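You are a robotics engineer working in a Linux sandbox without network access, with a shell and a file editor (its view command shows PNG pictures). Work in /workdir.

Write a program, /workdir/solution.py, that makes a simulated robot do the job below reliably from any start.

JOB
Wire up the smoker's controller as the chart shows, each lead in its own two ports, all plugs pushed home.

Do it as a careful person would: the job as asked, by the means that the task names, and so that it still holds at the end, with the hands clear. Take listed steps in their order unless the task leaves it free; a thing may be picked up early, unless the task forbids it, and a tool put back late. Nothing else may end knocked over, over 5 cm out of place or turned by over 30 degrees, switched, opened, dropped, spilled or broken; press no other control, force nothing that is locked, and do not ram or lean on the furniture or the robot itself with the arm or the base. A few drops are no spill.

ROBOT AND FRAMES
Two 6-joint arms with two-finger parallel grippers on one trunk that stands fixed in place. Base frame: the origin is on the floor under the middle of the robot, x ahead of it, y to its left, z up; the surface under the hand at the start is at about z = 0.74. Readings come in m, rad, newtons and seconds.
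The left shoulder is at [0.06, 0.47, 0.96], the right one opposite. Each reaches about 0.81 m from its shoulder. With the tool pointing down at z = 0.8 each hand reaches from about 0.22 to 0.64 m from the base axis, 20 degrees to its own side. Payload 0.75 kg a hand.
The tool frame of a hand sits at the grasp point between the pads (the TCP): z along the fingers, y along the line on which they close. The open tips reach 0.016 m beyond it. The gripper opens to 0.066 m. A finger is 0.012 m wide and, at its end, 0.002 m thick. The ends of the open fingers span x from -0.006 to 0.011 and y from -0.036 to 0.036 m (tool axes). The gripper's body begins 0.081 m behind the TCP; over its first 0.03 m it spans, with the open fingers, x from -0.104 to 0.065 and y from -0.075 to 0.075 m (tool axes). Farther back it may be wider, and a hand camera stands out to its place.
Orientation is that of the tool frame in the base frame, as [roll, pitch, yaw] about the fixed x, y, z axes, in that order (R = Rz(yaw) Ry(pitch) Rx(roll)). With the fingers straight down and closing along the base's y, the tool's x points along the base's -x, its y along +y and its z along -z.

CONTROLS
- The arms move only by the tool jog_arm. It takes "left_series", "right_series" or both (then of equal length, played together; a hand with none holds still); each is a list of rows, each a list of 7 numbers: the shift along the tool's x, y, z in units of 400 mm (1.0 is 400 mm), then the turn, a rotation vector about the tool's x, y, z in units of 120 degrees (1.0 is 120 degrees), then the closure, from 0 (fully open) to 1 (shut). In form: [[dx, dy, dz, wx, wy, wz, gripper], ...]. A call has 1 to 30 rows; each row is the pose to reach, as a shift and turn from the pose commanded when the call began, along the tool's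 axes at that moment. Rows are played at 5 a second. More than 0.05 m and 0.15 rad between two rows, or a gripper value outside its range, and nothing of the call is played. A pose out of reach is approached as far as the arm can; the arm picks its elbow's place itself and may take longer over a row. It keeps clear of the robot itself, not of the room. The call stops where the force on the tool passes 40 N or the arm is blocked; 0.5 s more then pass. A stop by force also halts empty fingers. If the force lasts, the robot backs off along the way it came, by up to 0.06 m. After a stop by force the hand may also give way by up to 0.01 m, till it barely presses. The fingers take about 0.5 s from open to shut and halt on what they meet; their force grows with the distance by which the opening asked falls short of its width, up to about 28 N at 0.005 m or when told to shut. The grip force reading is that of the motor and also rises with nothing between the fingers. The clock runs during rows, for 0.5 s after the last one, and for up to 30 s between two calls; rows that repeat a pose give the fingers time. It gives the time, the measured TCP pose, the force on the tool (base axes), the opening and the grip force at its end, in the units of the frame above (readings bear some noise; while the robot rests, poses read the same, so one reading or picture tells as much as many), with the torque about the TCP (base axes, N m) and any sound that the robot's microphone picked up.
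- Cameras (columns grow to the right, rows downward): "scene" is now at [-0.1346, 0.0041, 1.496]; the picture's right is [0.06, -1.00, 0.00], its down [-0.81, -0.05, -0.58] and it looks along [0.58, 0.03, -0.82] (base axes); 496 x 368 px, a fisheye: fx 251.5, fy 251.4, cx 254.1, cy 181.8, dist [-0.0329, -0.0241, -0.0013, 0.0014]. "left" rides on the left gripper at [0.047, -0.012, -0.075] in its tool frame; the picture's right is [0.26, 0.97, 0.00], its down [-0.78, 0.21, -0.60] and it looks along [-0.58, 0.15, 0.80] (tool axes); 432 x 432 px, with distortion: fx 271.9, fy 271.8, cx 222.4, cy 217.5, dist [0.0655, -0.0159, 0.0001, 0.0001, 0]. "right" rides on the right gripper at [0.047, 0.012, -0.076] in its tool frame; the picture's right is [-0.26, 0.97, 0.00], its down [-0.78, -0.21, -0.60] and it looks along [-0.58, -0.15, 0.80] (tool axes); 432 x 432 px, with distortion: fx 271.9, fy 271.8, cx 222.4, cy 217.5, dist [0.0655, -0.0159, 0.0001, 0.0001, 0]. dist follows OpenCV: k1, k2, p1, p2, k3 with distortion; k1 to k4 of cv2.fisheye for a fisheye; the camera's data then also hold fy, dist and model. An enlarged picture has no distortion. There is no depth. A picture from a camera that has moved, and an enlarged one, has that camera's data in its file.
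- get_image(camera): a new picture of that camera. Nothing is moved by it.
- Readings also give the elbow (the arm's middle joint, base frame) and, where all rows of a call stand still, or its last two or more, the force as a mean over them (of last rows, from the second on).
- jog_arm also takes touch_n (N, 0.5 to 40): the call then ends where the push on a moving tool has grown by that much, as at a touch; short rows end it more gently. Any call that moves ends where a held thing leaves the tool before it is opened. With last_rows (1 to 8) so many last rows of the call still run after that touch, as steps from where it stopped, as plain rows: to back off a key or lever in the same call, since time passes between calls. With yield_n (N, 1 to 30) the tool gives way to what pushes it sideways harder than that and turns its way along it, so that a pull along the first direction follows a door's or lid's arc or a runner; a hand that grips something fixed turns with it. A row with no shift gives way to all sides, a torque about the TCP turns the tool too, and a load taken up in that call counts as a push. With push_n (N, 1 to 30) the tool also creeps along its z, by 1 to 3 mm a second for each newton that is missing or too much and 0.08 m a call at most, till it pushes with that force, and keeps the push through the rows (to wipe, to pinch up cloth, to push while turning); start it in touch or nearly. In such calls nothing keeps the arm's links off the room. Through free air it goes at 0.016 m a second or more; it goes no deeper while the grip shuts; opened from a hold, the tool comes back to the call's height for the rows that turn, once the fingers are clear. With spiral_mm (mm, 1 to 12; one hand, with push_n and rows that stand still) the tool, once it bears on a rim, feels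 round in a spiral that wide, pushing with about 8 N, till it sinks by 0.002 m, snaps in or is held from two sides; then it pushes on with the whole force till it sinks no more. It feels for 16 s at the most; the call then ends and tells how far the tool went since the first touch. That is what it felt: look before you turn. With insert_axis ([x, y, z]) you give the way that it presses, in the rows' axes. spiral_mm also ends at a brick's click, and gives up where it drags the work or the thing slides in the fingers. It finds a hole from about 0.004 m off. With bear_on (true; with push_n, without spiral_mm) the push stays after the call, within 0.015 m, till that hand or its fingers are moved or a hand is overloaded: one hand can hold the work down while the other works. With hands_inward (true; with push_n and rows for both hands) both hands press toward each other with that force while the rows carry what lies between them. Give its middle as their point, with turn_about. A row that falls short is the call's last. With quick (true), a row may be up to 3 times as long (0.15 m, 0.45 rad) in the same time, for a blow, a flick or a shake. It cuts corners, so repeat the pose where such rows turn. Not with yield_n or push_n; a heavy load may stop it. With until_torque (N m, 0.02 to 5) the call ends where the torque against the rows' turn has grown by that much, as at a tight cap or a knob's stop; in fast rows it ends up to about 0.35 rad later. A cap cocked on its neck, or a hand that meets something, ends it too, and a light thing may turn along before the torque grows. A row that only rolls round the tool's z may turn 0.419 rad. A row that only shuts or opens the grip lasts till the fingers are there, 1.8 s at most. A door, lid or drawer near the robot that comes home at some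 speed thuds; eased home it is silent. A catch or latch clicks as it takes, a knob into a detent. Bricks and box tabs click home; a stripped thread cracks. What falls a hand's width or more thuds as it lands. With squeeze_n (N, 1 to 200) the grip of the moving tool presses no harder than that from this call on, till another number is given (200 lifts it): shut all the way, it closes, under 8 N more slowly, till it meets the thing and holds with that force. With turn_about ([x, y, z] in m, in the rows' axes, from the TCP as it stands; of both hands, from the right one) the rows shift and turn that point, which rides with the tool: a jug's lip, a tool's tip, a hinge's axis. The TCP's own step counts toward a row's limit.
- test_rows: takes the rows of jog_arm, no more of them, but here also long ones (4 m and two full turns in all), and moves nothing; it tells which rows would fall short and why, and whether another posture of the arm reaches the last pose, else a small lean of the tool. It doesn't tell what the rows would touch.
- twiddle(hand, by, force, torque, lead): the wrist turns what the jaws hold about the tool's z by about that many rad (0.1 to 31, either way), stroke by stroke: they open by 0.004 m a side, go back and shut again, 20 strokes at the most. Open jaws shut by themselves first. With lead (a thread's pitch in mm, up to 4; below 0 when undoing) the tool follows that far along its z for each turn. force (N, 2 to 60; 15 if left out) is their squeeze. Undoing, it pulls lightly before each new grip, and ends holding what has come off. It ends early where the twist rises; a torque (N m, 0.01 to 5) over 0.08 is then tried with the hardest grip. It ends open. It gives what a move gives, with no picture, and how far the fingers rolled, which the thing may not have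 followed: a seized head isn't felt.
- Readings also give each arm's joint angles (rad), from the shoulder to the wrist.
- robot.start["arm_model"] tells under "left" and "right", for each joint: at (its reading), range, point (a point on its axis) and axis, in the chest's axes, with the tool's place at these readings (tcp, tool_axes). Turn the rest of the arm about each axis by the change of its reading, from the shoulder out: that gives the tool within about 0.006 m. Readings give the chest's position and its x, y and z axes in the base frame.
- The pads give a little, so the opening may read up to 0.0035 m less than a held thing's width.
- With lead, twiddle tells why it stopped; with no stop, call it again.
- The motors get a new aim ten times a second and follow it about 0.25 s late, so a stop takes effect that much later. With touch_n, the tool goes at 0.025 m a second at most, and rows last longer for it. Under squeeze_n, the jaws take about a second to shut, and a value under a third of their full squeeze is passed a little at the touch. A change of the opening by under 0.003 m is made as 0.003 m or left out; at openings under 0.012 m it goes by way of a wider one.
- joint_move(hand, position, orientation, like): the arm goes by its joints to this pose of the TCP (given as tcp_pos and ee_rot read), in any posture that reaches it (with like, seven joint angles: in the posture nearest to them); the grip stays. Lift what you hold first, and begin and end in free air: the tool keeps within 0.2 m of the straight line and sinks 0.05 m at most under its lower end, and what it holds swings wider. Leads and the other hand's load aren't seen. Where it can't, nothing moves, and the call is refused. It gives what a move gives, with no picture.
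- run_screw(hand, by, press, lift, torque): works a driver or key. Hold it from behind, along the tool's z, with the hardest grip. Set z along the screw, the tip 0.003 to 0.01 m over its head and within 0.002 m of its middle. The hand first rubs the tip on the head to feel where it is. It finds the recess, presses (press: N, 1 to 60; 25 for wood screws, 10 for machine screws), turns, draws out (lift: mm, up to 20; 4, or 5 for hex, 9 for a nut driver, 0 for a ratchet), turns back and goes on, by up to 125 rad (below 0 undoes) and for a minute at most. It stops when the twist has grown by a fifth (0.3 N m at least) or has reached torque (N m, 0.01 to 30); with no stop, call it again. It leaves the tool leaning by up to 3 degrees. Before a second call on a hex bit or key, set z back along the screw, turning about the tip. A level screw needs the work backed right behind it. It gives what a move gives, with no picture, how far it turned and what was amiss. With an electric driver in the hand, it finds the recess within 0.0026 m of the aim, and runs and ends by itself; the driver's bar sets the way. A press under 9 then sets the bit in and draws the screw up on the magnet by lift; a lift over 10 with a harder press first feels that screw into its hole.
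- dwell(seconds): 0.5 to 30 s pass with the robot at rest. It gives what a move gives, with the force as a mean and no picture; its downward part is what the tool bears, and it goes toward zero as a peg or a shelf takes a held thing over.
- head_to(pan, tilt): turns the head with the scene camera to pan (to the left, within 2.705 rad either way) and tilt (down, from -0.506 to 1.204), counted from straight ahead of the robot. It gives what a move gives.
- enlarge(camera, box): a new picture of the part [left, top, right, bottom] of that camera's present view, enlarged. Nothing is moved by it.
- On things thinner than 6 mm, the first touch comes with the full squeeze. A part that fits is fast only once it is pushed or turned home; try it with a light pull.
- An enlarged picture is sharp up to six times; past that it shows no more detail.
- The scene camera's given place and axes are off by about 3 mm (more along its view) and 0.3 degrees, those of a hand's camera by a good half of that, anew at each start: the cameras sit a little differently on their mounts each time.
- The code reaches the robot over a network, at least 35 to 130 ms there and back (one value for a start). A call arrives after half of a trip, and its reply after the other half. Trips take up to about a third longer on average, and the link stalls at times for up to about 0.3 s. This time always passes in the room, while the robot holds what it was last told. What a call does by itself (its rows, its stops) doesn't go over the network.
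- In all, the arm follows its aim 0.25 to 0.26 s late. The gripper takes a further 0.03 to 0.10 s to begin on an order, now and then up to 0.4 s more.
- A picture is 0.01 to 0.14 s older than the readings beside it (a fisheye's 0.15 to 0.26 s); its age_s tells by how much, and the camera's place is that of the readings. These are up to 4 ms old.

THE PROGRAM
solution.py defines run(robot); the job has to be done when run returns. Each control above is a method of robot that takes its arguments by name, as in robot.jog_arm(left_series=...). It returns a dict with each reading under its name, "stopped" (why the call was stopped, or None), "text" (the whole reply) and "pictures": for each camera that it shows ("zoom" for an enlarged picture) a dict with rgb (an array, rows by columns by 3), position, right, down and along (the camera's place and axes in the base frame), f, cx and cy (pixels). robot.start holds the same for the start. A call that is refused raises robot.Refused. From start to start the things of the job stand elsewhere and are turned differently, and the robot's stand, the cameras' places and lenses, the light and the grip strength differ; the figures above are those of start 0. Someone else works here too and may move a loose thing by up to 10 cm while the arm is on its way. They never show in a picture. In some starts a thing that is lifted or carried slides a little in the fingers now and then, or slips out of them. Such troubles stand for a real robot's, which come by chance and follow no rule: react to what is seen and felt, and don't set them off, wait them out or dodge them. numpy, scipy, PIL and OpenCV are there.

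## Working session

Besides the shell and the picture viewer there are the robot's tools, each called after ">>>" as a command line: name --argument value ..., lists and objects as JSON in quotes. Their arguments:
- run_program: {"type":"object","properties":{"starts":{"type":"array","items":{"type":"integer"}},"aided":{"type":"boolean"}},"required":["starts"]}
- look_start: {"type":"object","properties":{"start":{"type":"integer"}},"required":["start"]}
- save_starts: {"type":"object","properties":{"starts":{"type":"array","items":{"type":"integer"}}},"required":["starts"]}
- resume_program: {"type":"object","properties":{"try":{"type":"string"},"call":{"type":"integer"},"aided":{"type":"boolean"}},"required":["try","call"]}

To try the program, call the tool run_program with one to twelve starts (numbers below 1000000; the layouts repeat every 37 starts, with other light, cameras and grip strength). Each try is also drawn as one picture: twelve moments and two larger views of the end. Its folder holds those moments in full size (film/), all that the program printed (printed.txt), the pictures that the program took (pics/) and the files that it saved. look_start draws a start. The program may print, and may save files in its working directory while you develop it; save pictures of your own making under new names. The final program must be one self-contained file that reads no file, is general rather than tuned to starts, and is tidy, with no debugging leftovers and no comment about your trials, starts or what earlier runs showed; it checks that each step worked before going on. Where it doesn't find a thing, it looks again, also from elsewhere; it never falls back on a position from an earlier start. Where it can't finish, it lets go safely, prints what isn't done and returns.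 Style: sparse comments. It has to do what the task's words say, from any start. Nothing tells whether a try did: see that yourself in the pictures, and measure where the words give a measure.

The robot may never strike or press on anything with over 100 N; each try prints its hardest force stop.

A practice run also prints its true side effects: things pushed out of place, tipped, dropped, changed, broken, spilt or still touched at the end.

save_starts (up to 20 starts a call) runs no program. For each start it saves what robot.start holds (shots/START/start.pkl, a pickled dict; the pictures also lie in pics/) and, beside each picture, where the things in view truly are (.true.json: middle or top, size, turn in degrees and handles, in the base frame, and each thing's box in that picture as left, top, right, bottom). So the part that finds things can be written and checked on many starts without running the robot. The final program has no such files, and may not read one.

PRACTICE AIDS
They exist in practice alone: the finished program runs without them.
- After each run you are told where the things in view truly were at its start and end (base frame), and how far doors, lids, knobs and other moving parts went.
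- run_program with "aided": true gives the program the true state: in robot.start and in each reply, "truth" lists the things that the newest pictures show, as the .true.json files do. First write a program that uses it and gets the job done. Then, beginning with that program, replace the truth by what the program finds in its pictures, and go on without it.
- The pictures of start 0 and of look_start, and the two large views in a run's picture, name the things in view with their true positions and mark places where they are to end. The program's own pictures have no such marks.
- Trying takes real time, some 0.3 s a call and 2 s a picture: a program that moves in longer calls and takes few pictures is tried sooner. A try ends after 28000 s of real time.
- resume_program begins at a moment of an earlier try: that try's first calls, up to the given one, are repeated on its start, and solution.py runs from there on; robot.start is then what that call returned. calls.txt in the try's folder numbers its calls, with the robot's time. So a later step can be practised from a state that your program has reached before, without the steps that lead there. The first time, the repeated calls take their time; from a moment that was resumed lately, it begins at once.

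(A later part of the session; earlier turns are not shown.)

```bash
cd /workdir; sed -n 1,340p src/09_job.py
```

```text
# The job

VIEWS = ((15, 38, True, 0.22), (55, 30, True, 0.2), (-15, 35, True, 0.21), (-40, 8, False, 0.2),
         (-30, 28, False, 0.19), (10, 15, False, 0.19), (-85, 35, True, 0.205))
AHEAD = 0.028  # a plug waits this far in front of its port
APPROACHES = (0.018, 0.0, -0.014)  # and comes down this far in front of it, in turn
RINGS = np.array([[0.00364, 0.0026], [0.00355, 0.002554]])  # radii of wide and narrow ports, on a box and on the controller
GIVE = -0.0005  # how far below the lid a pin that rests on it is read to be
TOUCH = 9.5  # the upward force that tells of the fingertips on the table
ENTERED, HOME = 0.0062, 0.0009  # the gap under a plug whose pin is in, and under one that is home


class Job:
    def __init__(self, robot):
        self.robot, self.mishaps = robot, (Trouble, robot.Refused, ValueError, cv2.error)
        self.arms = {hand: Arm(robot, hand) for hand in SIDE}
        self.board = self.room = self.wiring = None
        self.loose, self.strands, self.covered, self.urgency = {}, {}, {}, {}
        self.failures, self.shifts, self.raked, self.trail, self.sighted = [], [], [], [], {}
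        self.doubted, self.seatings, self.heights = set(), [0] * len(PORTS), {}

    def park(self, arm):
        goal = arm.solve(placed(leaning(0, 0, False), np.zeros(3), [0.3, 0.54 * SIDE[arm.hand], 1.04]))
        if np.abs(goal - arm.q).max() > 0.1:
            self.room.travel(arm, goal) if self.room else arm.follow([goal])

    def scene(self, pts=None, pad=0):
        if pts is None:
            view = self.wide = View(self.robot.get_image(camera='scene')['pictures']['scene'])
            self.white = white_point(view.rgb)
        else:
            view = View(self.robot.enlarge(camera='scene', box=self.wide.box(pts, pad))['pictures']['zoom'])
        view.white = self.white
        if self.board:
            view.T = view.given @ self.board.camera_error
        return view

    def turn_head(self, pan, tilt):
        self.robot.head_to(pan=pan, tilt=tilt)
        self.robot.dwell(seconds=0.5)
        return self.scene()

    def find_board(self):
        for arm in self.arms.values():
            self.park(arm)
        for pan, tilt in ((0, 0.85), (0.15, 0.75), (-0.15, 0.95), (0, 0.65)):
            fit, T = spot_board(self.turn_head(pan, tilt))
            if fit > 0.5:
                try:
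                    self.board = Board(T, [self.scene(apply(T, [0.03, y, BOX_TOP]), 44) for y in (0.235, 0, -0.235)])
                except Trouble:
                    continue
                self.wide.T = self.wide.given @ self.board.camera_error
                self.room = Room(self.board)
                return
        raise Trouble('the board was not found')

    def read_wiring(self):
        for pan, tilt in ((0, 0.85), (0, 0.5), (-0.4, 0.65), (0.4, 0.65)):
            self.turn_head(pan, tilt)
            for y in (0, -0.25, 0.25):
                wide = self.scene(apply(self.board.T, [[0.25, y - 0.33, 0.87], [0.25, y + 0.33, 0.87]]))
                rows = stripes(wide, self.board)
                if len(rows) >= 3:
                    ends = np.array([uv for _, uv in rows])
                    ends += (ends[:, 1:] - ends[:, :1]) * [[-0.25], [0.75]]
                    self.wiring = read_chart(self.scene(wide.eye + wide.rays(ends), 8), self.board)
                if self.wiring:
                    for box, port in self.wiring.values():
                        self.board.pins[port] = self.board.pins[box]
                    return self.turn_head(0, 0.85)
        raise Trouble('the chart could not be read')

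    def viewpoint(self, arm, azimuth, tilt, camera_up, distance):
        side = SIDE[arm.hand]
        eye = inv(arm.T) @ arm.camera(arm.q)
        point = apply(eye, unit(arm.lens.sights(arm.lens.size * [0.52, 0.3])) * distance)
        for y in np.arange(0.1, 0.3, 0.02):
            target = apply(self.board.T, [0.02, y * side, BOX_TOP])
            T = placed(leaning(rad(azimuth) * side, rad(tilt), camera_up), point, target)
            q = arm.solve(T, 0.15)
            if q is not None and q[2] > 0.6 and min(self.room.clearance(arm.hand, T, SPAN)) > (0.03 if arm.sightings else 0.05):
                return q
        return None

    def calibrate(self, arm):
        for spec in VIEWS:
            q = self.viewpoint(arm, *spec)
            if q is None:
                continue
            self.room.travel(arm, q, 0.03 if len(arm.sightings) > 1 else 0.05)
            arm.play([], hold=1)
            view = arm.look()
            if len(arm.sightings) < 2:
                rough_place(view, self.board)
            covariance = locate(view, self.board, (0.02, 0.08), (0.016, 0.006, 0.002), 0.7)
            if covariance is not None:
                arm.learn(view, covariance)
        if len(arm.sightings) < 4:
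            raise Trouble(f'the {arm.hand} camera does not find the board')
        say(arm.hand, len(arm.sightings), np.round(np.degrees(arm.fix[:6]), 2), np.round(arm.fix[6:] * 1000, 1))
        self.park(arm)

    def rested(self, view, plug):
        """Raise a plug along the line of sight to whatever it lies on."""
        known = self.sighted.get(plug.colour)
        if known and norm(view.behind(known.centre, LYING) - plug.centre) < 0.012 and known.axis @ plug.axis > 0.8:
            return known
        for block in [UNIT, *BOXES, BASE]:
            centre = view.behind(plug.centre, block[4] + RADIUS)
            if within(self.board.local(centre), block):
                return Plug(plug.colour, centre, plug.axis, plug.fit - 0.1)
        if within(self.board.local(plug.centre - plug.axis * BODY / 2), BASE):
            return Plug(plug.colour, view.behind(plug.centre, LYING + 0.008), plug.axis - UP * 0.4, plug.fit - 0.1)
        return plug

    def overview(self):
        front, middle = self.board.T[:2, 3]
        return [self.scene([front - 0.09, middle + y, LYING] + STAR * [0.18, 0.21, 0], 2) for y in (0.4, 0, -0.4)]

    def survey(self, views):
        """Find the loose plugs and the cables on the table."""
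        cells = grid(0.17, self.board.T[0, 3] + 0.13, -0.85, 0.85, 0.001, LYING)
        local = self.board.local(cells)
        img = mosaic(views, cells)[0] / views[0].white
        img[within(local, (0.075, 1, -0.39, 0.39))] = 0
        masks = {colour: lead_mask(img, colour) for colour in COLOURS}
        for colour, mask in masks.items():
            standing = [views[0].behind(self.board.ports[i] + UP * BODY / 2, LYING) for i in self.wiring[colour] if i in self.room.seated]
            self.loose[colour] = [self.rested(views[0], p) for p in spot_plugs(mask, cells, colour)
                                  if all(norm(p.centre - s) > 0.025 for s in standing)][:3]
            self.strands[colour] = views[0].behind(cells[(mask > 0.5) & ~within(local, (-0.03, 1, -0.36, 0.36))][::3], CABLE)
            self.covered[colour] = crossings_under(masks, colour)
        say('survey', *[f'{c[:3]}{self.covered[c]}:' + ','.join(f'{p.centre[0]:.3f}/{p.centre[1]:.3f}/{np.degrees(bearing(p.axis)):.0f}/{p.fit:.2f}' for p in self.loose[c]) for c in COLOURS if self.loose[c]])

    def search(self):
        """Look over the table with the hands' cameras till a move is found."""
        for arm in self.arms.values():
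            arm.fingers(SPAN)
            for x, y in product((-0.2, -0.05), (0.55, 0.3, 0.05)):
                point = apply(arm.mount, [0, 0, 0.3])
                target = [self.board.T[0, 3] + x, y * SIDE[arm.hand], TABLE]
                poses = [arm.solve(placed(leaning(rad(azimuth) * SIDE[arm.hand], rad(tilt), False), point, target), 0.1)
                         for tilt in (-30, -15, 0) for azimuth in (0, -40, 40)]
                if free := [q for q in poses if q is not None and self.room.margins(arm, q, SPAN).min() > 0.04]:
                    self.room.travel(arm, free[0])
                    known = dict(self.strands)
                    self.survey([arm.look()])
                    self.strands = {colour: np.vstack([pts, self.strands[colour]]) for colour, pts in known.items()}
                    if move := self.choose(False):
                        self.park(arm)
                        return move
            self.park(arm)
        return None

    def sight(self, arm, plug, spread):
        """The plug as the hand's camera sees it, if it still is within the spread of where it was."""
        view = arm.look(plug.centre + spread * STAR, 6)
        found, pin = [], self.board.pins[self.wiring[plug.colour][0]]
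        for z in np.unique(np.maximum(plug.centre[2] + np.array([-0.02, 0, 0.02, 0.04]), min(plug.centre[2], LYING))):
            middle = view.behind(plug.centre, z)
            cells = grid(-spread, spread, -spread, spread, 0.001, 0) + middle
            img = view.sample(cells, blur(view.rgb, 0.0004 * view.f / norm(middle - view.eye)))[0] / view.white
            found += spot_plugs(lead_mask(img, plug.colour), cells, plug.colour)
        fits = [] if plug.fit < 1 else [fit_plug(view, plug, lambda p: resting(p, pin))]
        if found:
            guess = max(found, key=lambda p: p.fit - 3 * norm((p.centre - plug.centre)[:2]) + 0.1 * p.axis @ plug.axis)
            propped = Plug(plug.colour, view.behind(guess.centre, guess.centre[2] + 0.006), guess.axis - UP * 0.4)
            fits += [fit_plug(view, start, lambda p: resting(p, pin)) for start in (guess, propped)]
        seen = max(fits, key=lambda p: p.fit - 0.08 * abs(p.axis[2]) + 0.1 * p.axis @ plug.axis, default=None)
        if seen is None or seen.fit < 0.4:
            raise Trouble(f'the {plug.colour} plug is not in plain view where it was')
        say(' sight', len(found), seen.fit, seen.centre, seen.axis)
        return Plug(plug.colour, seen.centre, seen.axis, 1.0)

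    def in_hand(self, arm, held):
        """The held plug, in tool axes, as the hand's camera sees it now."""
        if arm.width < 0.004:
            raise Trouble(f'the {held.colour} plug has slipped out')
        view = arm.look(held.moved(arm.T).rims(), 26)
        tool = arm.tool(view.q)

        def fitted(centre, axis):
            def pinched(p):
                p = p.moved(inv(tool))
                return np.r_[(p.centre - held.centre) / 0.006, (p.axis - axis) / [0.2, 0.05, 0.2]]

            return fit_plug(view, Plug(held.colour, centre, axis).moved(tool), pinched, among_leads=among_leads).moved(inv(tool))

        def likely(p):
            return p.fit - 0.6 * norm(p.axis - held.axis) - 12 * norm(p.centre - held.centre)

        for among_leads in (False, True):
            fits = []
            for slide, turn in ((0, 0), (0.005, 0), (-0.005, 0), (0, 0.3), (0, -0.3), (0.01, 0), (-0.01, 0)):
                fits.append(fitted(held.centre + held.axis * slide, ry(turn) @ held.axis))
                if fits[-1].fit > 0.55 and norm(fits[-1].centre - held.centre - held.axis * slide) < 0.002:
                    break
            seen = max(fits, key=likely)
            # a lean toward the camera has nearly the outline of the same lean away from it
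            line = unit((seen.centre - apply(inv(tool), view.eye)) * [1, 0, 1])
            seen = max(seen, fitted(seen.centre, seen.axis - 2 * line * (seen.axis @ line)), key=likely)
            if seen.fit > 0.5 or norm(seen.centre - held.centre) < 0.002:
                break
        say(' in hand', len(fits), seen.fit, seen.centre * 1000, np.degrees(np.arcsin(seen.axis[1:])), arm.width)
        if seen.fit < 0.25:
            raise Trouble(f'the {held.colour} plug is not seen in the fingers')
        return seen

    def carry(self, arm, path, step=0.03):
        self.trail += [arm.q] + list(path[:-1])
        arm.follow(path, step)

    def grasp(self, grip):
        arm, plug, planner = grip.arm, grip.plug, Planner(self)
        self.room.travel(arm, arm.reach(lifted(grip_pose(plug, grip.tilt, grip.yaw, grip.flip, grip.roll), 0.08)))
        arm.fingers(0.04)
        for spread, height in ((0.06, 0.03), (0.036, 0.011), (0.03, 0)):
            self.sighted.pop(plug.colour, None)
            plug = self.sighted[plug.colour] = self.sight(arm, plug, spread)
            if height > 0.02:
                planned, grip = grip, planner.grip(arm, plug, grip.tilt, grip.flip, spare=0.001, rolls=side_leans(grip.tilt))
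                if grip.cost > planned.cost + 4:
                    raise Trouble(f'the {plug.colour} plug lies otherwise than it seemed')
                arm.closure = 1 - grip.opening / SPAN
            goal = grip_pose(plug, grip.tilt, grip.yaw, grip.flip, grip.roll)
            if planner.crowding(arm, lifted(goal, 0.002), grip.opening - 0.003, -0.002) >= NEVER:
                raise Trouble(f'the {plug.colour} plug has moved')
            if not height:
                arm.settle(lifted(goal, 0.01), 0.002, 2)
            arm.line(lifted(goal, height), 0.02 if height else 0.005)
        if arm.borne < TOUCH:
            arm.settle(goal, 0.0015, 1)
        if arm.borne > TOUCH:
            arm.line(shifted(arm.T, UP * 0.0012), free=False)
        say(' down', np.degrees([grip.tilt, grip.yaw, grip.roll]), grip.opening, twist(goal, arm.T)[:3] * 1000, arm.reply[arm.hand + '_force'])
        del self.sighted[plug.colour]
        self.pinch(arm, plug.colour, grip.opening)
        self.carry(arm, arm.slide([np.clip(self.board.T[0, 3] - 0.15 - plug.centre[0], -0.015, 0.015), 0, 0.05]), 0.02)
        return self.in_hand(arm, gripped(plug.colour, grip.tilt, grip.flip))

    def pinch(self, arm, colour, opening):
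        arm.fingers(0, 4)
        if not 0.0115 < arm.width < 0.0149:
            arm.fingers(opening)
            raise Trouble(f'the fingers did not shut on the {colour} plug alone')

    def rake(self, grip):
        arm, tip, way = grip.arm, grip.plug.centre, grip.plug.axis
        T = rake_pose(tip, way, grip.yaw)
        self.raked.append(tip)
        self.room.travel(arm, arm.reach(shifted(T, -T[:3, 2] * 0.08)))
        arm.fingers(0)
        arm.settle(shifted(T, -T[:3, 2] * 0.02))
        arm.line(T, 0.005, free=False)
        say(' rake', np.degrees(grip.yaw), twist(T, arm.T)[:3] * 1000, arm.reply[arm.hand + '_force'])
        arm.line(shifted(T, way * RAKE), 0.008, free=False)
        say(' raked', twist(T, arm.T)[:3] * 1000, arm.reply[arm.hand + '_force'])

    def unplug(self, grip):
        """Take a seated plug and draw it out."""
        arm, azimuth, held = grip.arm, grip.yaw, gripped(grip.plug.colour, grip.tilt)
        port = int(norm(self.board.ports - grip.plug.face, axis=1).argmin())
        plug, T = grip.plug, upright(held, azimuth, grip.plug.face)
        self.room.travel(arm, arm.reach(shifted(T, -T[:3, 2] * 0.06)), 0.012)
        arm.fingers(RELEASE + 0.004)
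        for back in (0.035, 0.018, 0):
            plug = self.standing(arm, plug, grip.plug.face - UP * 0.001)
            goal = shifted(upright(held, azimuth, plug.face), -T[:3, 2] * back)
            arm.line(goal, 0.01)
        arm.settle(goal, 0.0015, 1)
        self.pinch(arm, plug.colour, RELEASE)
        self.doubted.add(port)
        start = arm.T
        for force in (8, 11, 14, 17, 20, 24):
            with suppress(Trouble):  # the jerk as it comes out may end the call
                arm.press(shifted(start, UP * (max(arm.T[2, 3] - start[2, 3], 0) + 0.002)), held.centre, UP * force)
            say(' pull', force, twist(start, arm.T)[:3] * 1000, arm.reply[arm.hand + '_force'], arm.width, arm.heard)
            if 'pop' in arm.heard or arm.T[2, 3] > start[2, 3] + 0.009:
                break
        else:
            arm.relax()
            raise Trouble(f'the {plug.colour} plug does not come out')
        arm.relax()
        arm.line(shifted(start, UP * 0.03), 0.008, free=False)
        del self.room.seated[port]
        self.doubted.discard(port)
        arm.line(shifted(start, [-AHEAD, 0, 0.042]))
        self.trail = [arm.slide([-0.05, 0, -0.035])[-1], arm.slide([-0.05, 0, 0])[-1]]
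        return self.in_hand(arm, held)

    def standing(self, arm, plug, mouth):
        """A seated plug as the hand's camera sees it; its mirror image in the lid is ruled out by the mouth's height."""
        view = arm.look(plug.rims(), 30)

        def erect(p):
            return np.r_[(p.centre - plug.centre) / 0.008, p.axis[:2] / 0.03, max(mouth[2] - 0.0007 - p.face[2], 0) / 0.0001]

        middle, aside = mouth + UP * BODY / 2, view.T[:3, 0] * 0.005
        starts = [plug.centre, middle, middle + UP * 0.004, middle + UP * 0.009, middle + aside, middle - aside]
        seen = max((fit_plug(view, Plug(plug.colour, start, -UP), erect) for start in starts), key=lambda p: p.fit)
        say(' stands', seen.fit, (seen.face - mouth) * 1000)
        if seen.fit < 0.3:
            raise Trouble(f'the {plug.colour} plug is not seen in its port')
        return seen

    def hover(self, arm, held, port, azimuth):
        """The joints that hold the plug in front of its port, at the azimuth that suits the actual grip."""
        planner = Planner(self)
        cost, azimuth = min((planner.stance(arm, held, port, az) + 6 * (az - azimuth) ** 2, az) for az in rad(np.arange(-60, 61, 5)))
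        if cost >= NEVER:
            raise Trouble(f'the {held.colour} plug sits badly in the fingers')
        return arm.reach(upright(held, azimuth, self.board.ports[port] + [-AHEAD, 0, 0.042])), azimuth

    def hoist(self, arm, held):
        """Where to raise a plug so that its lead leaves the table."""
        plug = held.moved(arm.T)
        top, front = plug.centre - plug.axis * 0.05, self.board.T[0, 3]
        return np.array([max(np.clip(top[0], front - 0.17, front - 0.12), 0.3), top[1], TABLE + 0.34])

    def lay_over(self, arm, held, port, azimuth, lay):
        """Lift the lead clear, then lower it so that its free plug comes to lie out from the port."""
        goal, azimuth = self.hover(arm, held, port, azimuth)
        base, out = self.board.ports[port] * [1, 1, 0] + UP * TABLE, heading(lay)
        closing = upright(held, azimuth, np.zeros(3))[:3, 1]
        side = np.sign(closing @ out)

        def raised(toward, lean, swing, reach):
            return arm.solve(dangling(held, azimuth, swing, toward, lean, (base + out * reach) * [1, 1, 0] + UP * ALOFT))

        def hangs_free(path):
            down = np.array([-arm.tool(q)[2, :3] for q in path])
            behind, aside = down @ np.cross(held.axis, [0, -1, 0]), down[:, 1] * side
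            return not np.any((behind > 0.12) & (aside < 0.3 * behind))

        for reach, swing, via, lean in product((0.17, 0.15, 0.13), SWINGS, (None, 45, 0), LEANS):
            high = first = raised(out, lean, swing, reach)
            if via is not None:
                first = raised(unit(heading(azimuth) + closing * side * np.tan(rad(via))), lean, swing, reach)
```

```bash
cd /workdir; sed -n 340,676p src/09_job.py
```

```text
                first = raised(unit(heading(azimuth) + closing * side * np.tan(rad(via))), lean, swing, reach)
            if high is None or first is None:
                continue
            path = arm.sweep(arm.q, held.centre, [(self.hoist(arm, held), 0.5)], first)
            path += [] if via is None else arm.sweep(first, held.centre, [], high)
            descent = arm.sweep(high, held.centre, [(base + out * 0.9 * reach + UP * 0.24, 0.1), (base + out * 0.55 * reach + UP * 0.16, 0.7)], goal)
            if hangs_free(path + descent) and self.room.passable(arm, [arm.q] + path + descent, arm.width, 0.008):
                say(' lay', via, round(np.degrees(lean)), round(np.degrees(swing)), reach, len(path), len(descent))
                self.carry(arm, path)
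                self.carry(arm, descent, 0.018)
                return azimuth
        raise Trouble(f'no way was found to carry the {held.colour} lead')

    def in_front(self, point):
        return apply(self.board.T, np.minimum(self.board.local(point), [-0.1, 9, 9]))

    def bring_over(self, arm, held, port, azimuth):
        """Carry a plug whose other end is in, within the length of its lead."""
        goal, azimuth = self.hover(arm, held, port, azimuth)
        anchor = self.board.ports[sum(self.wiring[held.colour]) - port] + UP * BODY / 2
        longest = max(norm(held.moved(arm.tool(goal)).centre - anchor), 0.25)

        def tethered(point):
            return anchor + (point - anchor) * min(1, longest / norm(point - anchor))

        here = held.moved(arm.T).centre
        near = tethered(self.board.ports[port] + UP * 0.06 - heading(azimuth / 2) * 0.07)
        for height, share in ((0.13, 0.5), (0.16, 0.5), (0.13, 0.2), (0.16, 0.85), (0.2, 0.3), (0.2, 0.7)):
            turning = tethered(self.in_front((0.8 * here + 0.2 * near) * [1, 1, 0] + UP * (TABLE + height)))
            path = arm.sweep(arm.q, held.centre, [(turning, share), (near, 1)], goal)
            if (max(norm(held.moved(arm.tool(q)).centre - anchor) for q in path) < max(longest, norm(here - anchor)) + 0.008
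                    and self.room.passable(arm, [arm.q] + path, arm.width, 0.008)):
                say(' bring', height, share, len(path))
                self.carry(arm, path, 0.022)
                return azimuth
        raise Trouble(f'no way was found to carry the {held.colour} plug')

    def set_down(self, arm, held, flip):
        """Lay a plug where it can be taken well; a loose lead is lifted clear on the way."""
        cost, T = Planner(self).resting_place(arm, held, flip)
        if cost >= NEVER:
            raise Trouble(f'no place was found for the {held.colour} plug')
        plug, here = held.moved(T), held.moved(arm.T).centre
        if len(self.open_ports(held.colour)) == 2:
            routes = [[(self.hoist(arm, held), 0.6), (plug.centre - plug.axis * back + UP * (ALOFT - TABLE), 1),
                       (plug.centre - plug.axis * back * 0.42 + UP * 0.16, 1)] for back in (0.22, 0.17)]
        else:
            middle = self.in_front((here + plug.centre) * [0.5, 0.5, 0] + UP * max(here[2], LYING + 0.05))
            routes = [[(middle + UP * lift, share)] for lift in (0, 0.04, 0.08) for share in (0.5, 0.1, 0.9)]
        for route in routes:
            path = arm.sweep(arm.q, held.centre, route, arm.reach(shifted(T, UP * 0.04)))
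            if self.room.passable(arm, [arm.q] + path, arm.width, 0.008):
                say(' set down', cost, plug.centre, plug.axis)
                self.carry(arm, path, 0.022)
                arm.line(shifted(T, UP * 0.001), 0.01)
                arm.fingers(0.03)
                return self.shifts.append(plug)
        raise Trouble(f'no way was found to move the {held.colour} plug')

    def see_mouth(self, arm, port, mouth, reach):
        """The port's place as this arm, in its present posture, has to aim at it, and the weight of that sighting."""
        view = arm.look(mouth + (reach + 0.006) * STAR, 12)
        fit, seen = find_ring(view, mouth, RINGS[int(port >= 6), int(self.board.pins[port] > 0.012)], port >= 6, reach)
        say(' ring', fit, (seen - self.board.ports[port]) * 1000)
        return [(seen, fit ** 8)] if fit > 0.55 and norm(seen - mouth) < 1.5 * reach else []

    def push(self, arm, held, azimuth, mouth, forces):
        """Push ever harder while the pin sinks; tells whether the plug snapped home."""
        heard, spot, pin = '', mouth, self.board.pins[self.wiring[held.colour][0]]
        face = held.moved(arm.T).face - mouth
        for force in forces:
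            arm.press(upright(held, azimuth, spot + UP * max(face[2] - 0.002, 0)), held.centre, -UP * force)
            heard += arm.heard
            before, face = face, held.moved(arm.T).face - mouth
            say('  push', force, face * 1000, arm.reply[arm.hand + '_force'], arm.heard)
            entering = face[2] < (pin - 0.001 if force < 8 else max(ENTERED, before[2] - 0.0012))
            if 'snap' in heard or not entering or face[2] < -0.003 or norm(face[:2]) > 0.004:
                break
            spot = mouth + face * [1, 1, 0]
        arm.relax()
        return 'snap' in heard + arm.heard

    def enter(self, arm, held, port, azimuth):
        """Come in low, under other leads, and dab the pin on the likeliest spots till it goes in."""
        pin, mouth, seen, stalled = self.board.pins[port], self.board.ports[port], [], False

        def look(reach):
            seen.extend(self.see_mouth(arm, port, mouth, reach))
            return np.average([place for place, _ in seen[-3:]], 0, [weight for _, weight in seen[-3:]]) if seen else mouth

        def tip():
            plug = held.moved(arm.T)
            return plug.face + plug.axis * pin - mouth

        def entered():
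            return tip()[2] < ENTERED - pin and norm(tip()[:2]) < 0.006

        for aside in (0, 0.015, -0.015):
            if not seen:
                arm.settle(upright(held, azimuth, mouth + [-AHEAD, aside, 0.042]), 0.01, 1)
                mouth = look(0.012)
        ahead = APPROACHES[self.seatings[port] % len(APPROACHES)]
        arm.follow([arm.reach(upright(held, azimuth, mouth + [-ahead, 0, z])) for z in (0.042, pin + 0.007)], 0.02)
        spots = grid(-0.005, 0.005, -0.005, 0.005, 0.0005, 0)
        untried, touches = np.ones(spots.shape[:2]), []
        for dab in range(14):
            # a lid that is met lower than it looked also lies farther along the line of sight
            likely = heading(azimuth) * np.clip(-1.3 * (np.median(touches or GIVE) - GIVE), -0.003, 0.003)
            aim = spots.reshape(-1, 3)[blur(untried / (1 + (norm(spots - likely, axis=2) / 0.0015) ** 2) ** 2, 2).argmax()]
            arm.settle(upright(held, azimuth, mouth + aim + UP * (pin + 0.007)), 0.003, 1)
            if dab % 2 == 0:
                mouth, held = look(0.008), self.in_hand(arm, held)
            above = upright(held, azimuth, mouth + aim + UP * (pin + 0.003))
            arm.line(above)
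            if norm((tip() - aim)[:2]) > 0.0012:
                arm.line(above)
            arm.line(shifted(above, -UP * 0.006), 0.003, free=False)
            say(' dab', aim[:2] * 1000, tip() * 1000)
            if norm((tip() - aim)[:2]) < 0.0022 or tip()[2] < -0.003:
                if self.push(arm, held, azimuth, mouth + aim, (7, 11, 15)):
                    return held, mouth, True
                if entered():
                    held = self.in_hand(arm, held)
                if entered():
                    spot = mouth + tip() * [0.5, 0.5, 0]
                    arm.line(upright(held, azimuth, spot + UP * (pin + tip()[2])), free=False)
                    snapped = self.push(arm, held, azimuth, spot, (12, 16, 20, 24))
                    held = held if snapped else self.in_hand(arm, held)
                    if snapped or entered() and (stalled or tip()[2] < 0.002 - pin):
                        return held, mouth, snapped
                    stalled = True
                elif tip()[2] > -0.0035:
                    touches.append(tip()[2])
            untried *= 1 - 0.8 * np.exp(-(norm((spots - 0.6 * tip() - 0.4 * aim)[..., :2], axis=2) / 0.0014) ** 4)
            arm.line(shifted(arm.T, UP * (0.006 - min(tip()[2], 0))), free=False)
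        raise Trouble(f'the {held.colour} plug does not enter its port')

    def insert(self, arm, held, port, azimuth):
        held = self.in_hand(arm, held)
        goal, azimuth = self.hover(arm, held, port, azimuth)
        if np.abs(goal - arm.q).max() > 0.1:
            self.carry(arm, arm.sweep(arm.q, held.centre, [], goal), 0.015)
        self.trail.append(arm.q)
        held, mouth, snapped = self.enter(arm, held, port, azimuth)
        self.trail, self.room.seated[port] = [], held.colour
        self.doubted.add(port)
        self.seatings[port] += 1
        self.heights.pop(port, None)
        plug = held.moved(arm.T)
        arm.fingers(RELEASE)
        plug = self.standing(arm, plug, mouth)
        if not snapped and plug.face[2] - mouth[2] > HOME:
            by_shoulder = Plug(held.colour, PINCH + held.axis * (BODY / 2 + 0.007), held.axis)
            arm.settle(upright(by_shoulder, azimuth, plug.face))
            arm.fingers(0, 4)
            snapped = self.push(arm, by_shoulder, azimuth, plug.face * [1, 1, 0] + UP * mouth[2], (11, 15, 19))
            arm.fingers(RELEASE)
            plug = self.standing(arm, plug, mouth)
        say(' seated', snapped, (plug.face - mouth) * 1000, plug.axis)
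        if plug.face[2] - mouth[2] < HOME + 0.0007 * snapped:
            self.doubted.discard(port)

    def put_back(self, arm):
        """Lay whatever is still held where it came from, by the way it came."""
        trail, self.trail = self.trail, []
        if trail and arm.closure > 0.9 and arm.width > 0.004:
            arm.relax()
            arm.follow(arm.slide(UP * 0.025), 0.015, free=False)
            arm.follow(trail[np.abs(np.array(trail) - arm.q).sum(1).argmin()::-1], 0.022)

    def withdraw(self, arm):
        """Let go and take the hand out of the way; where it catches on a lead, go back and leave another way."""
        with suppress(Trouble):
            self.put_back(arm)
        if arm.closure > 0.9:
            arm.fingers(RELEASE)
        start, back = arm.q, -arm.T[:3, 2]
        for attempt in (0, 2, 3, 4):
            try:
                if attempt:
                    arm.follow([start], 0.015, free=False)
                if arm.T[2, 3] < 0.9:
                    ways = [back * 0.11, back * 0.07, UP * 0.06, back * [0.09, 0.09, 0], back * 0.03]
                    paths = [arm.slide(way) for way in ways[attempt:] + ways[:attempt]]
                    free = [path for path in paths if self.room.passable(arm, [arm.q] + path, arm.width, 0.004)]
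                    arm.follow(free[0] if free else arm.slide(UP * 0.06), 0.02)
                return self.park(arm)
            except Trouble as trouble:
                print(f'Leaving another way: {trouble}.')
        raise Trouble(f'the {arm.hand} hand does not get clear')

    def setbacks(self, arm, plug, tilt, yaw):
        """What doubt about this plug, and earlier failures with it, add to the cost of a grip."""
        cost = 2 * ramp(plug.fit, 0.8, 0.55) if plug.fit else 0
        for grip in (move.grip for move in self.failures):
            if grip.plug.colour == plug.colour and norm(grip.plug.centre - plug.centre) < 0.012:
                cost += 1 + 2 * (grip.arm is arm and grip.tilt == tilt) + (grip.arm is arm and grip.yaw == yaw)
        return cost

    def refusals(self, arm, port):
        return sum(move.grip.arm is arm and move.port == port for move in self.failures)

    def rank(self):
        """How much harder each lead would get by waiting till all others are in."""
        for colour in self.wiring:
            costs = []
            for others in ({}, {i: c for c in self.wiring if c != colour for i in self.wiring[c]}):
                self.room.seated = others
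                planner = Planner(self)
                costs.append(min(planner.fresh(arm, colour) for arm in self.arms.values()))
            self.urgency[colour] = min(costs[1] - costs[0], 8)
        self.room.seated = {}

    def open_ports(self, colour):
        return [i for i in self.wiring[colour] if i not in self.room.seated]

    def crossings(self, colour):
        """How much this lead, once in, would lie in the way of ports that are still open."""
        low, high = sorted(PORTS[self.wiring[colour], 1])
        return sum(1 if i >= 6 else 0.3 for i, port in enumerate(PORTS) if low < port[1] < high and i not in self.room.seated)

    def choose(self, undo=True):
        planner, moves = Planner(self), []
        for port in self.doubted if undo else ():
            if self.seatings[port] < 6 and (move := Planner(self).retake(port, len(self.open_ports(self.room.seated[port])) == 1)):
                return move
        for colour, plugs in self.loose.items():
            ports = self.open_ports(colour)
            move = planner.next_step(plugs, ports) if ports else None
            if len(ports) == 1:
                if undo and price(move) > 12:
                    move = Planner(self).retake(sum(self.wiring[colour]) - ports[0], True) or move
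                moves.append(move and move._replace(cost=move.cost - 9))
            elif move:
                extra = 2.5 * min(self.covered[colour], 2) + self.crossings(colour) - self.urgency[colour]
                moves.append(move._replace(cost=move.cost + extra))
        say('options', *[f'{m.grip.plug.colour[:3]}:{m.cost:.1f}' for m in moves if m])
        return cheapest(moves)

    def perform(self, move):
        arm, seated = move.grip.arm, move.grip.plug.axis[2] < -0.99
        say('MOVE', self.robot.n, arm.hand, move.grip.plug.colour, move.grip.plug.centre[:2], 'port', move.port, np.degrees([move.grip.tilt, move.grip.yaw, move.azimuth or 0, (move.lay or np.pi) - np.pi]), move.grip.flip, 'UNPLUG' * int(seated) + 'ROLL' * bool(move.grip.roll))
        if not move.grip.opening:
            return self.rake(move.grip)
        held = self.unplug(move.grip) if seated else self.grasp(move.grip)
        if move.port is None:
            self.set_down(arm, held, move.grip.flip)
        elif move.lay is not None:
            self.insert(arm, held, move.port, self.lay_over(arm, held, move.port, move.azimuth, move.lay))
        else:
            self.insert(arm, held, move.port, move.azimuth if seated else self.bring_over(arm, held, move.port, move.azimuth))

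    def inspect(self):
        """Look whether the seated plugs still stand in their ports, and how deep; more strictly after a jerk."""
        upset = any(arm.upset for arm in self.arms.values())
        for arm in self.arms.values():
            arm.upset = False
        report = []  # dev
        for y in (0.235, 0, -0.235):
            ports = [i for i in self.room.seated if abs(PORTS[i, 1] - y) < 0.12]
            view = self.scene(apply(self.board.T, [0, y, BOX_TOP + 0.02]), 40) if ports else None
            for i in ports:
                colour, place = self.room.seated[i], self.board.ports[i] + UP * BODY / 2

                def in_port(p):
                    return np.r_[(p.centre - place) / [0.0001, 0.001, 0.01], p.axis[:2] / 0.02]

                fits = [fit_plug(view, Plug(colour, place + UP * z, -UP), in_port, (0.002, 0.001, 0.0005)) for z in (0, 0.004, 0.008)]
                seen = next(p for p in fits if p.fit > max(other.fit for other in fits) - 0.06)
                report.append(f'{i}:{seen.fit:.2f}/{(seen.centre[2] - place[2]) * 1000:.1f}')  # dev
                shown = view.sample(place + grid(-0.004, 0.004, -0.004, 0.004, 0.001, 0), colour_map(view.rgb / view.white, colour))[0]
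                if seen.fit < 0.3 and shown.mean() < 0.3:
                    print(f'The {colour} plug has come out of its port.')
                    del self.room.seated[i]
                    self.doubted.discard(i)
                elif seen.fit > 0.55:
                    height = seen.centre[2] - place[2]
                    before = self.heights.setdefault(i, [])
                    usual = max(np.median(before or 0.0005), -0.0004)
                    if height > usual + (0.0012 if upset else 0.002 if seen.fit > 0.65 else 0.003):
                        self.doubted.add(i)
                    before.append(height)
        say('inspect', *report)

    def wire(self):
        for _ in range(48):
            mark(self)
            self.inspect()
            if len(self.room.seated) == len(PORTS) and not self.doubted:
                return
            self.survey(self.overview())
            move = self.choose() or self.search() or Planner(self).rake()
            if move is None:
                raise Trouble('no way was found to take what is left')
            try:
                self.perform(move)
            except self.mishaps as trouble:
                print(f'Trying again: {trouble}.')
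                self.failures.append(move)
            self.withdraw(move.grip.arm)
        raise Trouble('too many tries failed')

    def prepare(self):
        self.find_board()
        self.read_wiring()
        for arm in self.arms.values():
            self.calibrate(arm)
        self.rank()
        say(self.board.T[:2, 3], self.wiring, self.board.pins[:6], np.array(list(self.urgency.values())))

    def let_go(self):
        for arm in self.arms.values():
            with suppress(*self.mishaps):
                if self.room:
                    self.withdraw(arm)
            with suppress(*self.mishaps):
                arm.fingers(max(arm.width, RELEASE))

    def report(self):
        if not self.wiring:
            return print('Not done: no lead is plugged in.')
        for colour, ports in self.wiring.items():
            for port in ports:
                if port not in self.room.seated or port in self.doubted:
                    print(f"Not done: the {colour} plug is not home in {'the controller' if port >= 6 else 'its box'}.")


def run(robot):
    job = Job(robot)
    try:
        job.prepare()
        job.wire()
        print('All six leads are plugged in as the chart shows.')
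    except job.mishaps as trouble:
        print(f'Stopping: {trouble}.')
        job.let_go()
        job.report()
```

```bash
cd /workdir; cat src/07_arm.py; cat dev/calls.py dev/pick.py dev/sum.sh dev/main.py dev/rec.py dev/build.sh
```

```text
# Driving the soft arms

BAND = np.array([0.003, 0.02, 0.007, 0.002, 0.003, 0.002])  # rad of command that friction takes up
STIFFNESS = np.array([200.0, 170, 300, 50, 95, 20])
FIX_DOUBT = np.r_[[0.05] * 6, 0.006, 0.006, 0.002, 0.002, 0.002, 0.003, [0.004] * 3]
SPAN = 0.066


class Arm:
    """Joint vectors are as the motors read them; poses are true ones, through the learned fix."""

    def __init__(self, robot, hand):
        self.robot, self.hand = robot, hand
        self.fix, self.sightings = np.zeros(15), []  # joint offsets, base shift, camera mount
        self.read(robot.start)
        self.order, self.centre = fk(hand, self.q), np.zeros(6)
        self.closure, self.heard, self.upset = 0.0, '', False
        self.lens = View(robot.start['pictures'][hand])
        self.white = white_point(self.lens.rgb)
        self.mount = inv(fk(hand, self.q)) @ self.lens.given

    def sharpen(self, q, T):
        weight = np.repeat([1e4, 1e3], 3)
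        J = jacobian(self.hand, q) * weight[:, None]
        return q + np.linalg.solve(J.T @ J + np.eye(6) * 400 ** 2, J.T @ (twist(fk(self.hand, q), T) * weight))

    def read(self, reply):
        get = {key: reply.get(f'{self.hand}_{key}') for key in ('joint angles', 'ee_rot', 'tcp_pos', 'gripper_width', 'force')}
        T = pose(Rotation.from_euler('xyz', get['ee_rot']).as_matrix(), get['tcp_pos'])
        self.q = self.sharpen(np.delete(np.array(get['joint angles'], float), 2), T)
        self.width, self.borne = get['gripper_width'], get['force'][2]
        self.reply = reply

    def tool(self, q, fix=None):
        fix = self.fix if fix is None else fix
        return shifted(fk(self.hand, q + fix[:6]), fix[6:9])

    def camera(self, q, fix=None):
        return self.tool(q, fix) @ self.mount @ nudge((self.fix if fix is None else fix)[9:])

    @property
    def T(self):
        return self.tool(self.q)

    def solve(self, T, margin=0.04):
        found = ik(self.hand, shifted(T, -self.fix[6:9]))
        if found:
            q = wrap(found[0] - self.fix[:6])
            if (q > Q_LOW + margin).all() and (q < Q_HIGH - margin).all() and q[4] > 2 * margin:
                return q
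        return None

    def reach(self, T):
        q = self.solve(T, 0.01)
        if q is None:
            raise Trouble(f'the {self.hand} arm does not reach there')
        return q

    def look(self, pts=None, pad=0):
        """A picture from this hand, enlarged round the given points."""
        if pts is None:
            view = View(self.robot.get_image(camera=self.hand)['pictures'][self.hand])
        else:
            self.lens.T = self.camera(self.q)
            view = View(self.robot.enlarge(camera=self.hand, box=self.lens.box(pts, pad))['pictures']['zoom'])
        view.q = self.sharpen(self.q, view.given @ inv(self.mount))
        view.T, view.white = self.camera(view.q), self.white
        free = np.ones(view.rgb.shape[:2], np.uint8)
        for corners in finger_corners(self.width):
            uv = np.clip(view.project(apply(self.tool(view.q), corners)), -9999, 9999)
            cv2.fillConvexPoly(free, cv2.convexHull(np.int32(uv)), 0)
        view.free = cv2.erode(free, np.ones((7, 7), np.uint8))
        return view

    def learn(self, view, covariance):
        wobble = np.diag(np.repeat([0.0006, 0.002], 3) ** 2)
        self.sightings.append((view.q, view.T, np.linalg.cholesky(np.linalg.inv(covariance + wobble)).T))

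        def misfit(fix):
            errors = [(inv(T) @ self.camera(q, fix), W) for q, T, W in self.sightings]
            return np.r_[np.ravel([W @ np.r_[D[:3, 3], rotv(D[:3, :3])] for D, W in errors]), fix / FIX_DOUBT]

        sol = least_squares(misfit, self.fix, x_scale=FIX_DOUBT, loss='soft_l1', f_scale=2, max_nfev=12)
        self.fix = sol.x
        return norm(sol.fun[-21:-15])

    def ordered(self):
        found = ik(self.hand, self.order)
        return min(found, key=lambda q: np.abs(q - self.q).sum()) if found else self.q + self.centre

    def play(self, aims, step=0.04, hold=0):
        """Send joint aims as rows."""
        rows, last = [], self.ordered()
        for aim in aims:
            poses = [fk(self.hand, last + (aim - last) * t) for t in np.linspace(0, 1, 7)]
            rates = np.array([twist(a, b) for a, b in zip(poses, poses[1:])]) * 6
            n = int(max(norm(rates[:, :3], axis=1).max() / step, norm(rates[:, 3:], axis=1).max() / 0.135,
                        np.abs(aim - last).max() / 0.25)) + 1
            rows += [fk(self.hand, last + (aim - last) * k / n) for k in range(1, n + 1)]
            last = aim
        rows += [rows[-1] if rows else self.order] * hold
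        self.heard = ''
        for i in range(0, len(rows), 30):
            steps = [inv(self.order) @ T for T in rows[i:i + 30]]
            series = [[*map(float, np.r_[D[:3, 3] / 0.4, rotv(D[:3, :3]) / rad(120), self.closure])] for D in steps]
            try:
                reply = self.robot.jog_arm(**{self.hand + '_series': series})
            except self.robot.Refused as refusal:
                raise self.halted(f'refused to move: {refusal}')
            self.read(reply)
            self.heard += str(reply.get('heard') or '')
            self.upset |= 'pop' in self.heard or bool(reply['stopped'])
            self.order = rows[i:i + 30][-1]
            if reply['stopped'] or 'out of reach' in reply['text']:
                raise self.halted(reply['stopped'] or 'fell short of a pose')

    def halted(self, why):
        self.order, self.centre = fk(self.hand, self.q), np.zeros(6)
        return Trouble(f'the {self.hand} arm {why}')

    def follow(self, path, step=0.04, free=True, hold=0):
        """Go along joint waypoints, leading each joint by its friction."""
        last, aims = self.q, []
        lead = np.clip((self.ordered() - self.q - self.centre) / BAND, -1, 1)
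        for q in path:
            moving = np.abs(q - last) > 0.0006
            lead = np.where(moving, np.sign(q - last), lead)
            if not aims and len(path) > 1:
                aims.append(last + self.centre + BAND * lead)
            aims.append(q + self.centre + BAND * lead)
            before, last = last, q
        self.play(aims, step, hold)
        if free:
            slack = self.ordered() - self.q
            slid = (self.q - before) * lead > 0.002
            self.centre += 0.7 * slid * (slack - BAND * lead - self.centre)
            self.centre = np.clip(self.centre, slack - BAND, slack + BAND)

    def straight(self, goal, step=0.02):
        start = self.T
        e = twist(start, goal)
        n = int(max(norm(e[:3]) / step, norm(e[3:]) / 0.12)) + 1
        path = [self.reach(pose(rotm(e[3:] * k / n) @ start[:3, :3], start[:3, 3] + e[:3] * k / n)) for k in range(1, n + 1)]
        if n > 1 and np.abs(np.diff(path, axis=0)).max() > 1:
            raise Trouble(f'the {self.hand} wrist would have to swing round')
        return path

    def aimed(self, q, point, place):
        """The joints that bring a point of the tool to a place, the wrist staying as it is."""
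        q = q.copy()
        for _ in range(3):
            at = apply(self.tool(q), point)
            J = np.array([apply(self.tool(q + d), point) - at for d in np.eye(6)[:3] * 1e-4]).T / 1e-4
            q[:3] += np.linalg.solve(J.T @ J + np.eye(3) * 0.001, J.T @ (place - at))
            q[2] = np.clip(q[2], 0.6, 2.9)
        return q

    def sweep(self, start, point, route, goal):
        """Waypoints that take a point of the tool along a route of (place, share of the wrist's turn)."""
        path = [start]
        stations = [(apply(self.tool(start), point), 0), *route, (apply(self.tool(goal), point), 1)]
        for (a, s), (b, t) in zip(stations, stations[1:]):
            n = int(max(norm(b - a) / 0.028, (t - s) * np.abs(goal - start)[3:].sum() / 0.15)) + 1
            for k in np.arange(1, n + 1) / n:
                wrist = start[3:] + (goal - start)[3:] * (s + (t - s) * k)
                path.append(self.aimed(np.r_[path[-1][:3], wrist], point, a + (b - a) * k))
        return path[1:-1] + [goal]

    def slide(self, way):
        """Waypoints that shift the tool, turning it only where its reach leaves no choice."""
        try:
            return self.straight(shifted(self.T, way))
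        except Trouble:
            return self.sweep(self.q, np.zeros(3), [], self.aimed(self.q, np.zeros(3), self.T[:3, 3] + way))

    def line(self, goal, step=0.02, free=True):
        self.follow(self.straight(goal, step), step * 1.3, free)

    def settle(self, goal, tolerance=0.001, tries=3):
        for _ in range(tries):
            if norm(twist(self.T, goal)[:3]) > tolerance:
                self.line(goal)

    def press(self, goal, point, force):
        """Aim beyond a pose by as much as gives this force at a point of the tool."""
        lever = self.T[:3, :3] @ point
        give = jacobian(self.hand, self.q).T @ np.r_[force, np.cross(lever, force)] / STIFFNESS
        self.play([self.reach(goal) + self.centre + give + BAND * np.clip(give / 0.002, -1, 1)], 0.01, 2)

    def relax(self):
        self.play([self.q + self.centre], 0.02, 1)

    def fingers(self, width, rows=3):
        self.closure = float(np.clip(1 - width / SPAN, 0, 1))
        self.play([], hold=rows)

import pickle,sys,numpy as np
L=pickle.load(open(f'/workdir/runs/{sys.argv[1].replace("_","_start")}/log.pkl','rb'))
for i in range(int(sys.argv[2]),min(int(sys.argv[3])+1,len(L))):
    e=L[i]
    if e[0]=='jog_arm':
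        h='left' if 'left_series' in e[1] else 'right'
        r=e[2]; print(i,h[0],len(e[1][h+'_series']),np.round(r[h+'_tcp_pos'],3),np.round(np.delete(r[h+'_joint angles'],2),2),r[h+'_force'],r[h+'_gripper_width'],(r['stopped'] or '')[:60],r.get('heard') or '')
"""pick.py cols size run:idx,idx run:idx ... (idx may be 'bN' = last hand picture before call N)"""
import sys,pickle,glob,cv2,numpy as np
sys.path.insert(0,'/workdir/dev'); from mont import mont
ims,lab=[],[]
for a in sys.argv[3:]:
    run,sel=a.split(':'); r,s=run.split('_'); L=pickle.load(open(f'/workdir/runs/{r}_start{s}/log.pkl','rb'))
    for t in sel.split(','):
        if t[0]=='b': idx=[max(i for i in range(1,min(int(t[1:]),len(L))) if L[i][2]['pictures'] and L[i][1]['camera']!='scene')]
        elif t[0]=='s': idx=[i for i in range(1,min(int(t[1:-1])+1,len(L))) if L[i][2]['pictures'] and L[i][1]['camera']=='scene'][-3:]; idx=[idx['lmr'.index(t[-1])]]
        elif '-' in t: x,y=map(int,t.split('-')); idx=[i for i in range(x,min(y+1,len(L))) if L[i][2]['pictures'] and L[i][1]['camera']!='scene']
        else: idx=[int(t)]
        for i in idx: ims.append((255*(cv2.imdecode(list(L[i][2]['pictures'].values())[0]['rgb'],1)[...,::-1]/255.)**0.8).astype(np.uint8)); lab.append(f'{s}:{i}')
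mont(ims,int(sys.argv[1]),int(sys.argv[2]),labels=lab); print(len(ims))
#!/bin/bash
# short account of runs
for d in /workdir/runs/$1_start${2:-*}; do echo "== $(basename $d)"; python3 - $d <<'P'
import sys,re
out=''
for l in open(sys.argv[1]+'/printed.txt'):
    l=l.rstrip(); w=l.split()
    if not w: continue
    if w[0]=='MOVE':
        m=re.match(r'MOVE (\d+) (\w)\w+ (\w\w\w)\w* \[(.*?)\] port (\w+) \[(.*?)\] (\S+) ?(\w*)',l)
        xy=[float(x) for x in m[4].split()]; a=[round(float(x)) for x in m[6].split()]
        out+=f'\n{m[1]} {m[2]} {m[3]} {xy[0]:.2f},{xy[1]:.2f} p{m[5]} {a} {"flip" if m[7]=="-1" else ""}{m[8]}'.replace(', ',' ')
    elif w[0]=='dab': out+='.'
    elif w[0]=='ring' and float(w[1])<0.55: out+='?'
    elif w[0]=='lay': out+=' L'+w[4]
    elif w[0]=='seated': out+=' '+w[1][0]+'%.1f'%float(l.split('[')[1].split(']')[0].split()[2])
    elif w[0] in('Trying','GAVE','DONE','Traceback') or 'Error' in w[0]: out+=' !'+l.replace('Trying again: the ','')[:70]
    elif w[0]=='inspect': last=l
print(out.strip())
P
done

RESUME = None
def run(robot):
    rec = Rec(robot); job = None
    try:
        if RESUME:
            rec.n0 = RESUME[1]
            job = restore(f'/workdir/runs/{RESUME[0]}/state_{RESUME[1]}.pkl', rec)
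        else:
            job = Job(rec)
            job.prepare()
        job.wire()
        print('DONE')
    except Trouble as t:
        print('GAVE UP', t); job.let_go(); job.report()
    finally:
        rec.save()
        print('\n' * 2100)

# ---- dev only: recording and replay
import pickle as _pk, os as _os
class Rec:
    n0 = 0
    def __init__(s, robot, replay=None, upto=0):
        s.robot, s.Refused, s.log, s.queue = robot, getattr(robot, 'Refused', KeyError), [], []
        if replay:
            old = _pk.load(open(replay, 'rb'))
            s.log.append(old[0]); s.start = s.unpack(old[0][2]); s.queue = old[1:1 + upto]
        else:
            s.start = robot.start; s.log.append(('start', {}, s.pack(robot.start)))
    def pack(s, r):
        r = dict(r); r['pictures'] = {k: dict(p, rgb=cv2.imencode('.png', p['rgb'])[1]) for k, p in r.get('pictures', {}).items()}; return r
    def unpack(s, r):
        r = dict(r); r['pictures'] = {k: dict(p, rgb=cv2.imdecode(p['rgb'], 1)) for k, p in r['pictures'].items()}; return r
    def __getattr__(s, name):
        def call(**k):
            if s.queue:
                e = s.queue.pop(0); assert e[0] == name, ('replay mismatch', len(s.log), e[0], name)
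                s.log.append(e); return s.unpack(e[2])
            if s.robot is None: raise SystemExit('end of replay')
            r = getattr(s.robot, name)(**k); s.log.append((name, k, s.pack(r))); return r
        return call
    @property
    def n(s): return len(s.log) - 1 + s.n0
    def save(s): _pk.dump(s.log, open('log.pkl', 'wb'))
def say(*a):
    print(*[np.array2string(np.asarray(x, float), precision=4 if np.abs(x).max() < 2 else 1, suppress_small=True, max_line_width=200).replace('  ', ' ') if isinstance(x, (np.ndarray, list, float, np.floating)) else x for x in a], flush=True)
_MINE = ('Job', 'Arm', 'Board', 'Room', 'View', 'Plug', 'Grip', 'Move')
class _Save(_pk.Pickler):
    def persistent_id(s, o):
        if isinstance(o, Rec): return 'ROBOT'
        if isinstance(o, type) and o.__name__ in _MINE: return o.__name__
def mark(job):
    if not isinstance(job.robot, Rec) or job.robot.robot is None: return
    n = max(i for i, e in enumerate(job.robot.log) if e[0] in ('jog_arm', 'dwell', 'head_to', 'start')) + job.robot.n0
    sheets = job.board.sheets; job.board.sheets = {z: np.uint8(np.round(v)) for z, v in sheets.items()}
    keep, job.mishaps = job.mishaps, None
    with open(f'state_{n}.pkl', 'wb') as f: _Save(f).dump(job)
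    job.mishaps = keep
    job.board.sheets = sheets; print('MARK', n, 't', round(job.robot.log[n - job.robot.n0][2].get('time', 0)), flush=True)
def restore(path, robot):
    class _Load(_pk.Unpickler):
        def persistent_load(s, k): return robot if k == 'ROBOT' else globals()[k]
    job = _Load(open(path, 'rb')).load(); job.board.sheets = {z: np.float32(v) for z, v in job.board.sheets.items()}
    job.mishaps = (Trouble, robot.Refused, ValueError, cv2.error)
    for k, v in dict(raked=[], sighted={}, seatings=[0] * 12, heights={}).items(): job.__dict__.setdefault(k, v)
    for a in job.arms.values(): a.__dict__.setdefault('upset', False)
    return job
#!/bin/bash
cd /workdir; cat src/0*.py dev/rec.py "$@" > solution.py; python3 -m py_compile solution.py && echo built
```

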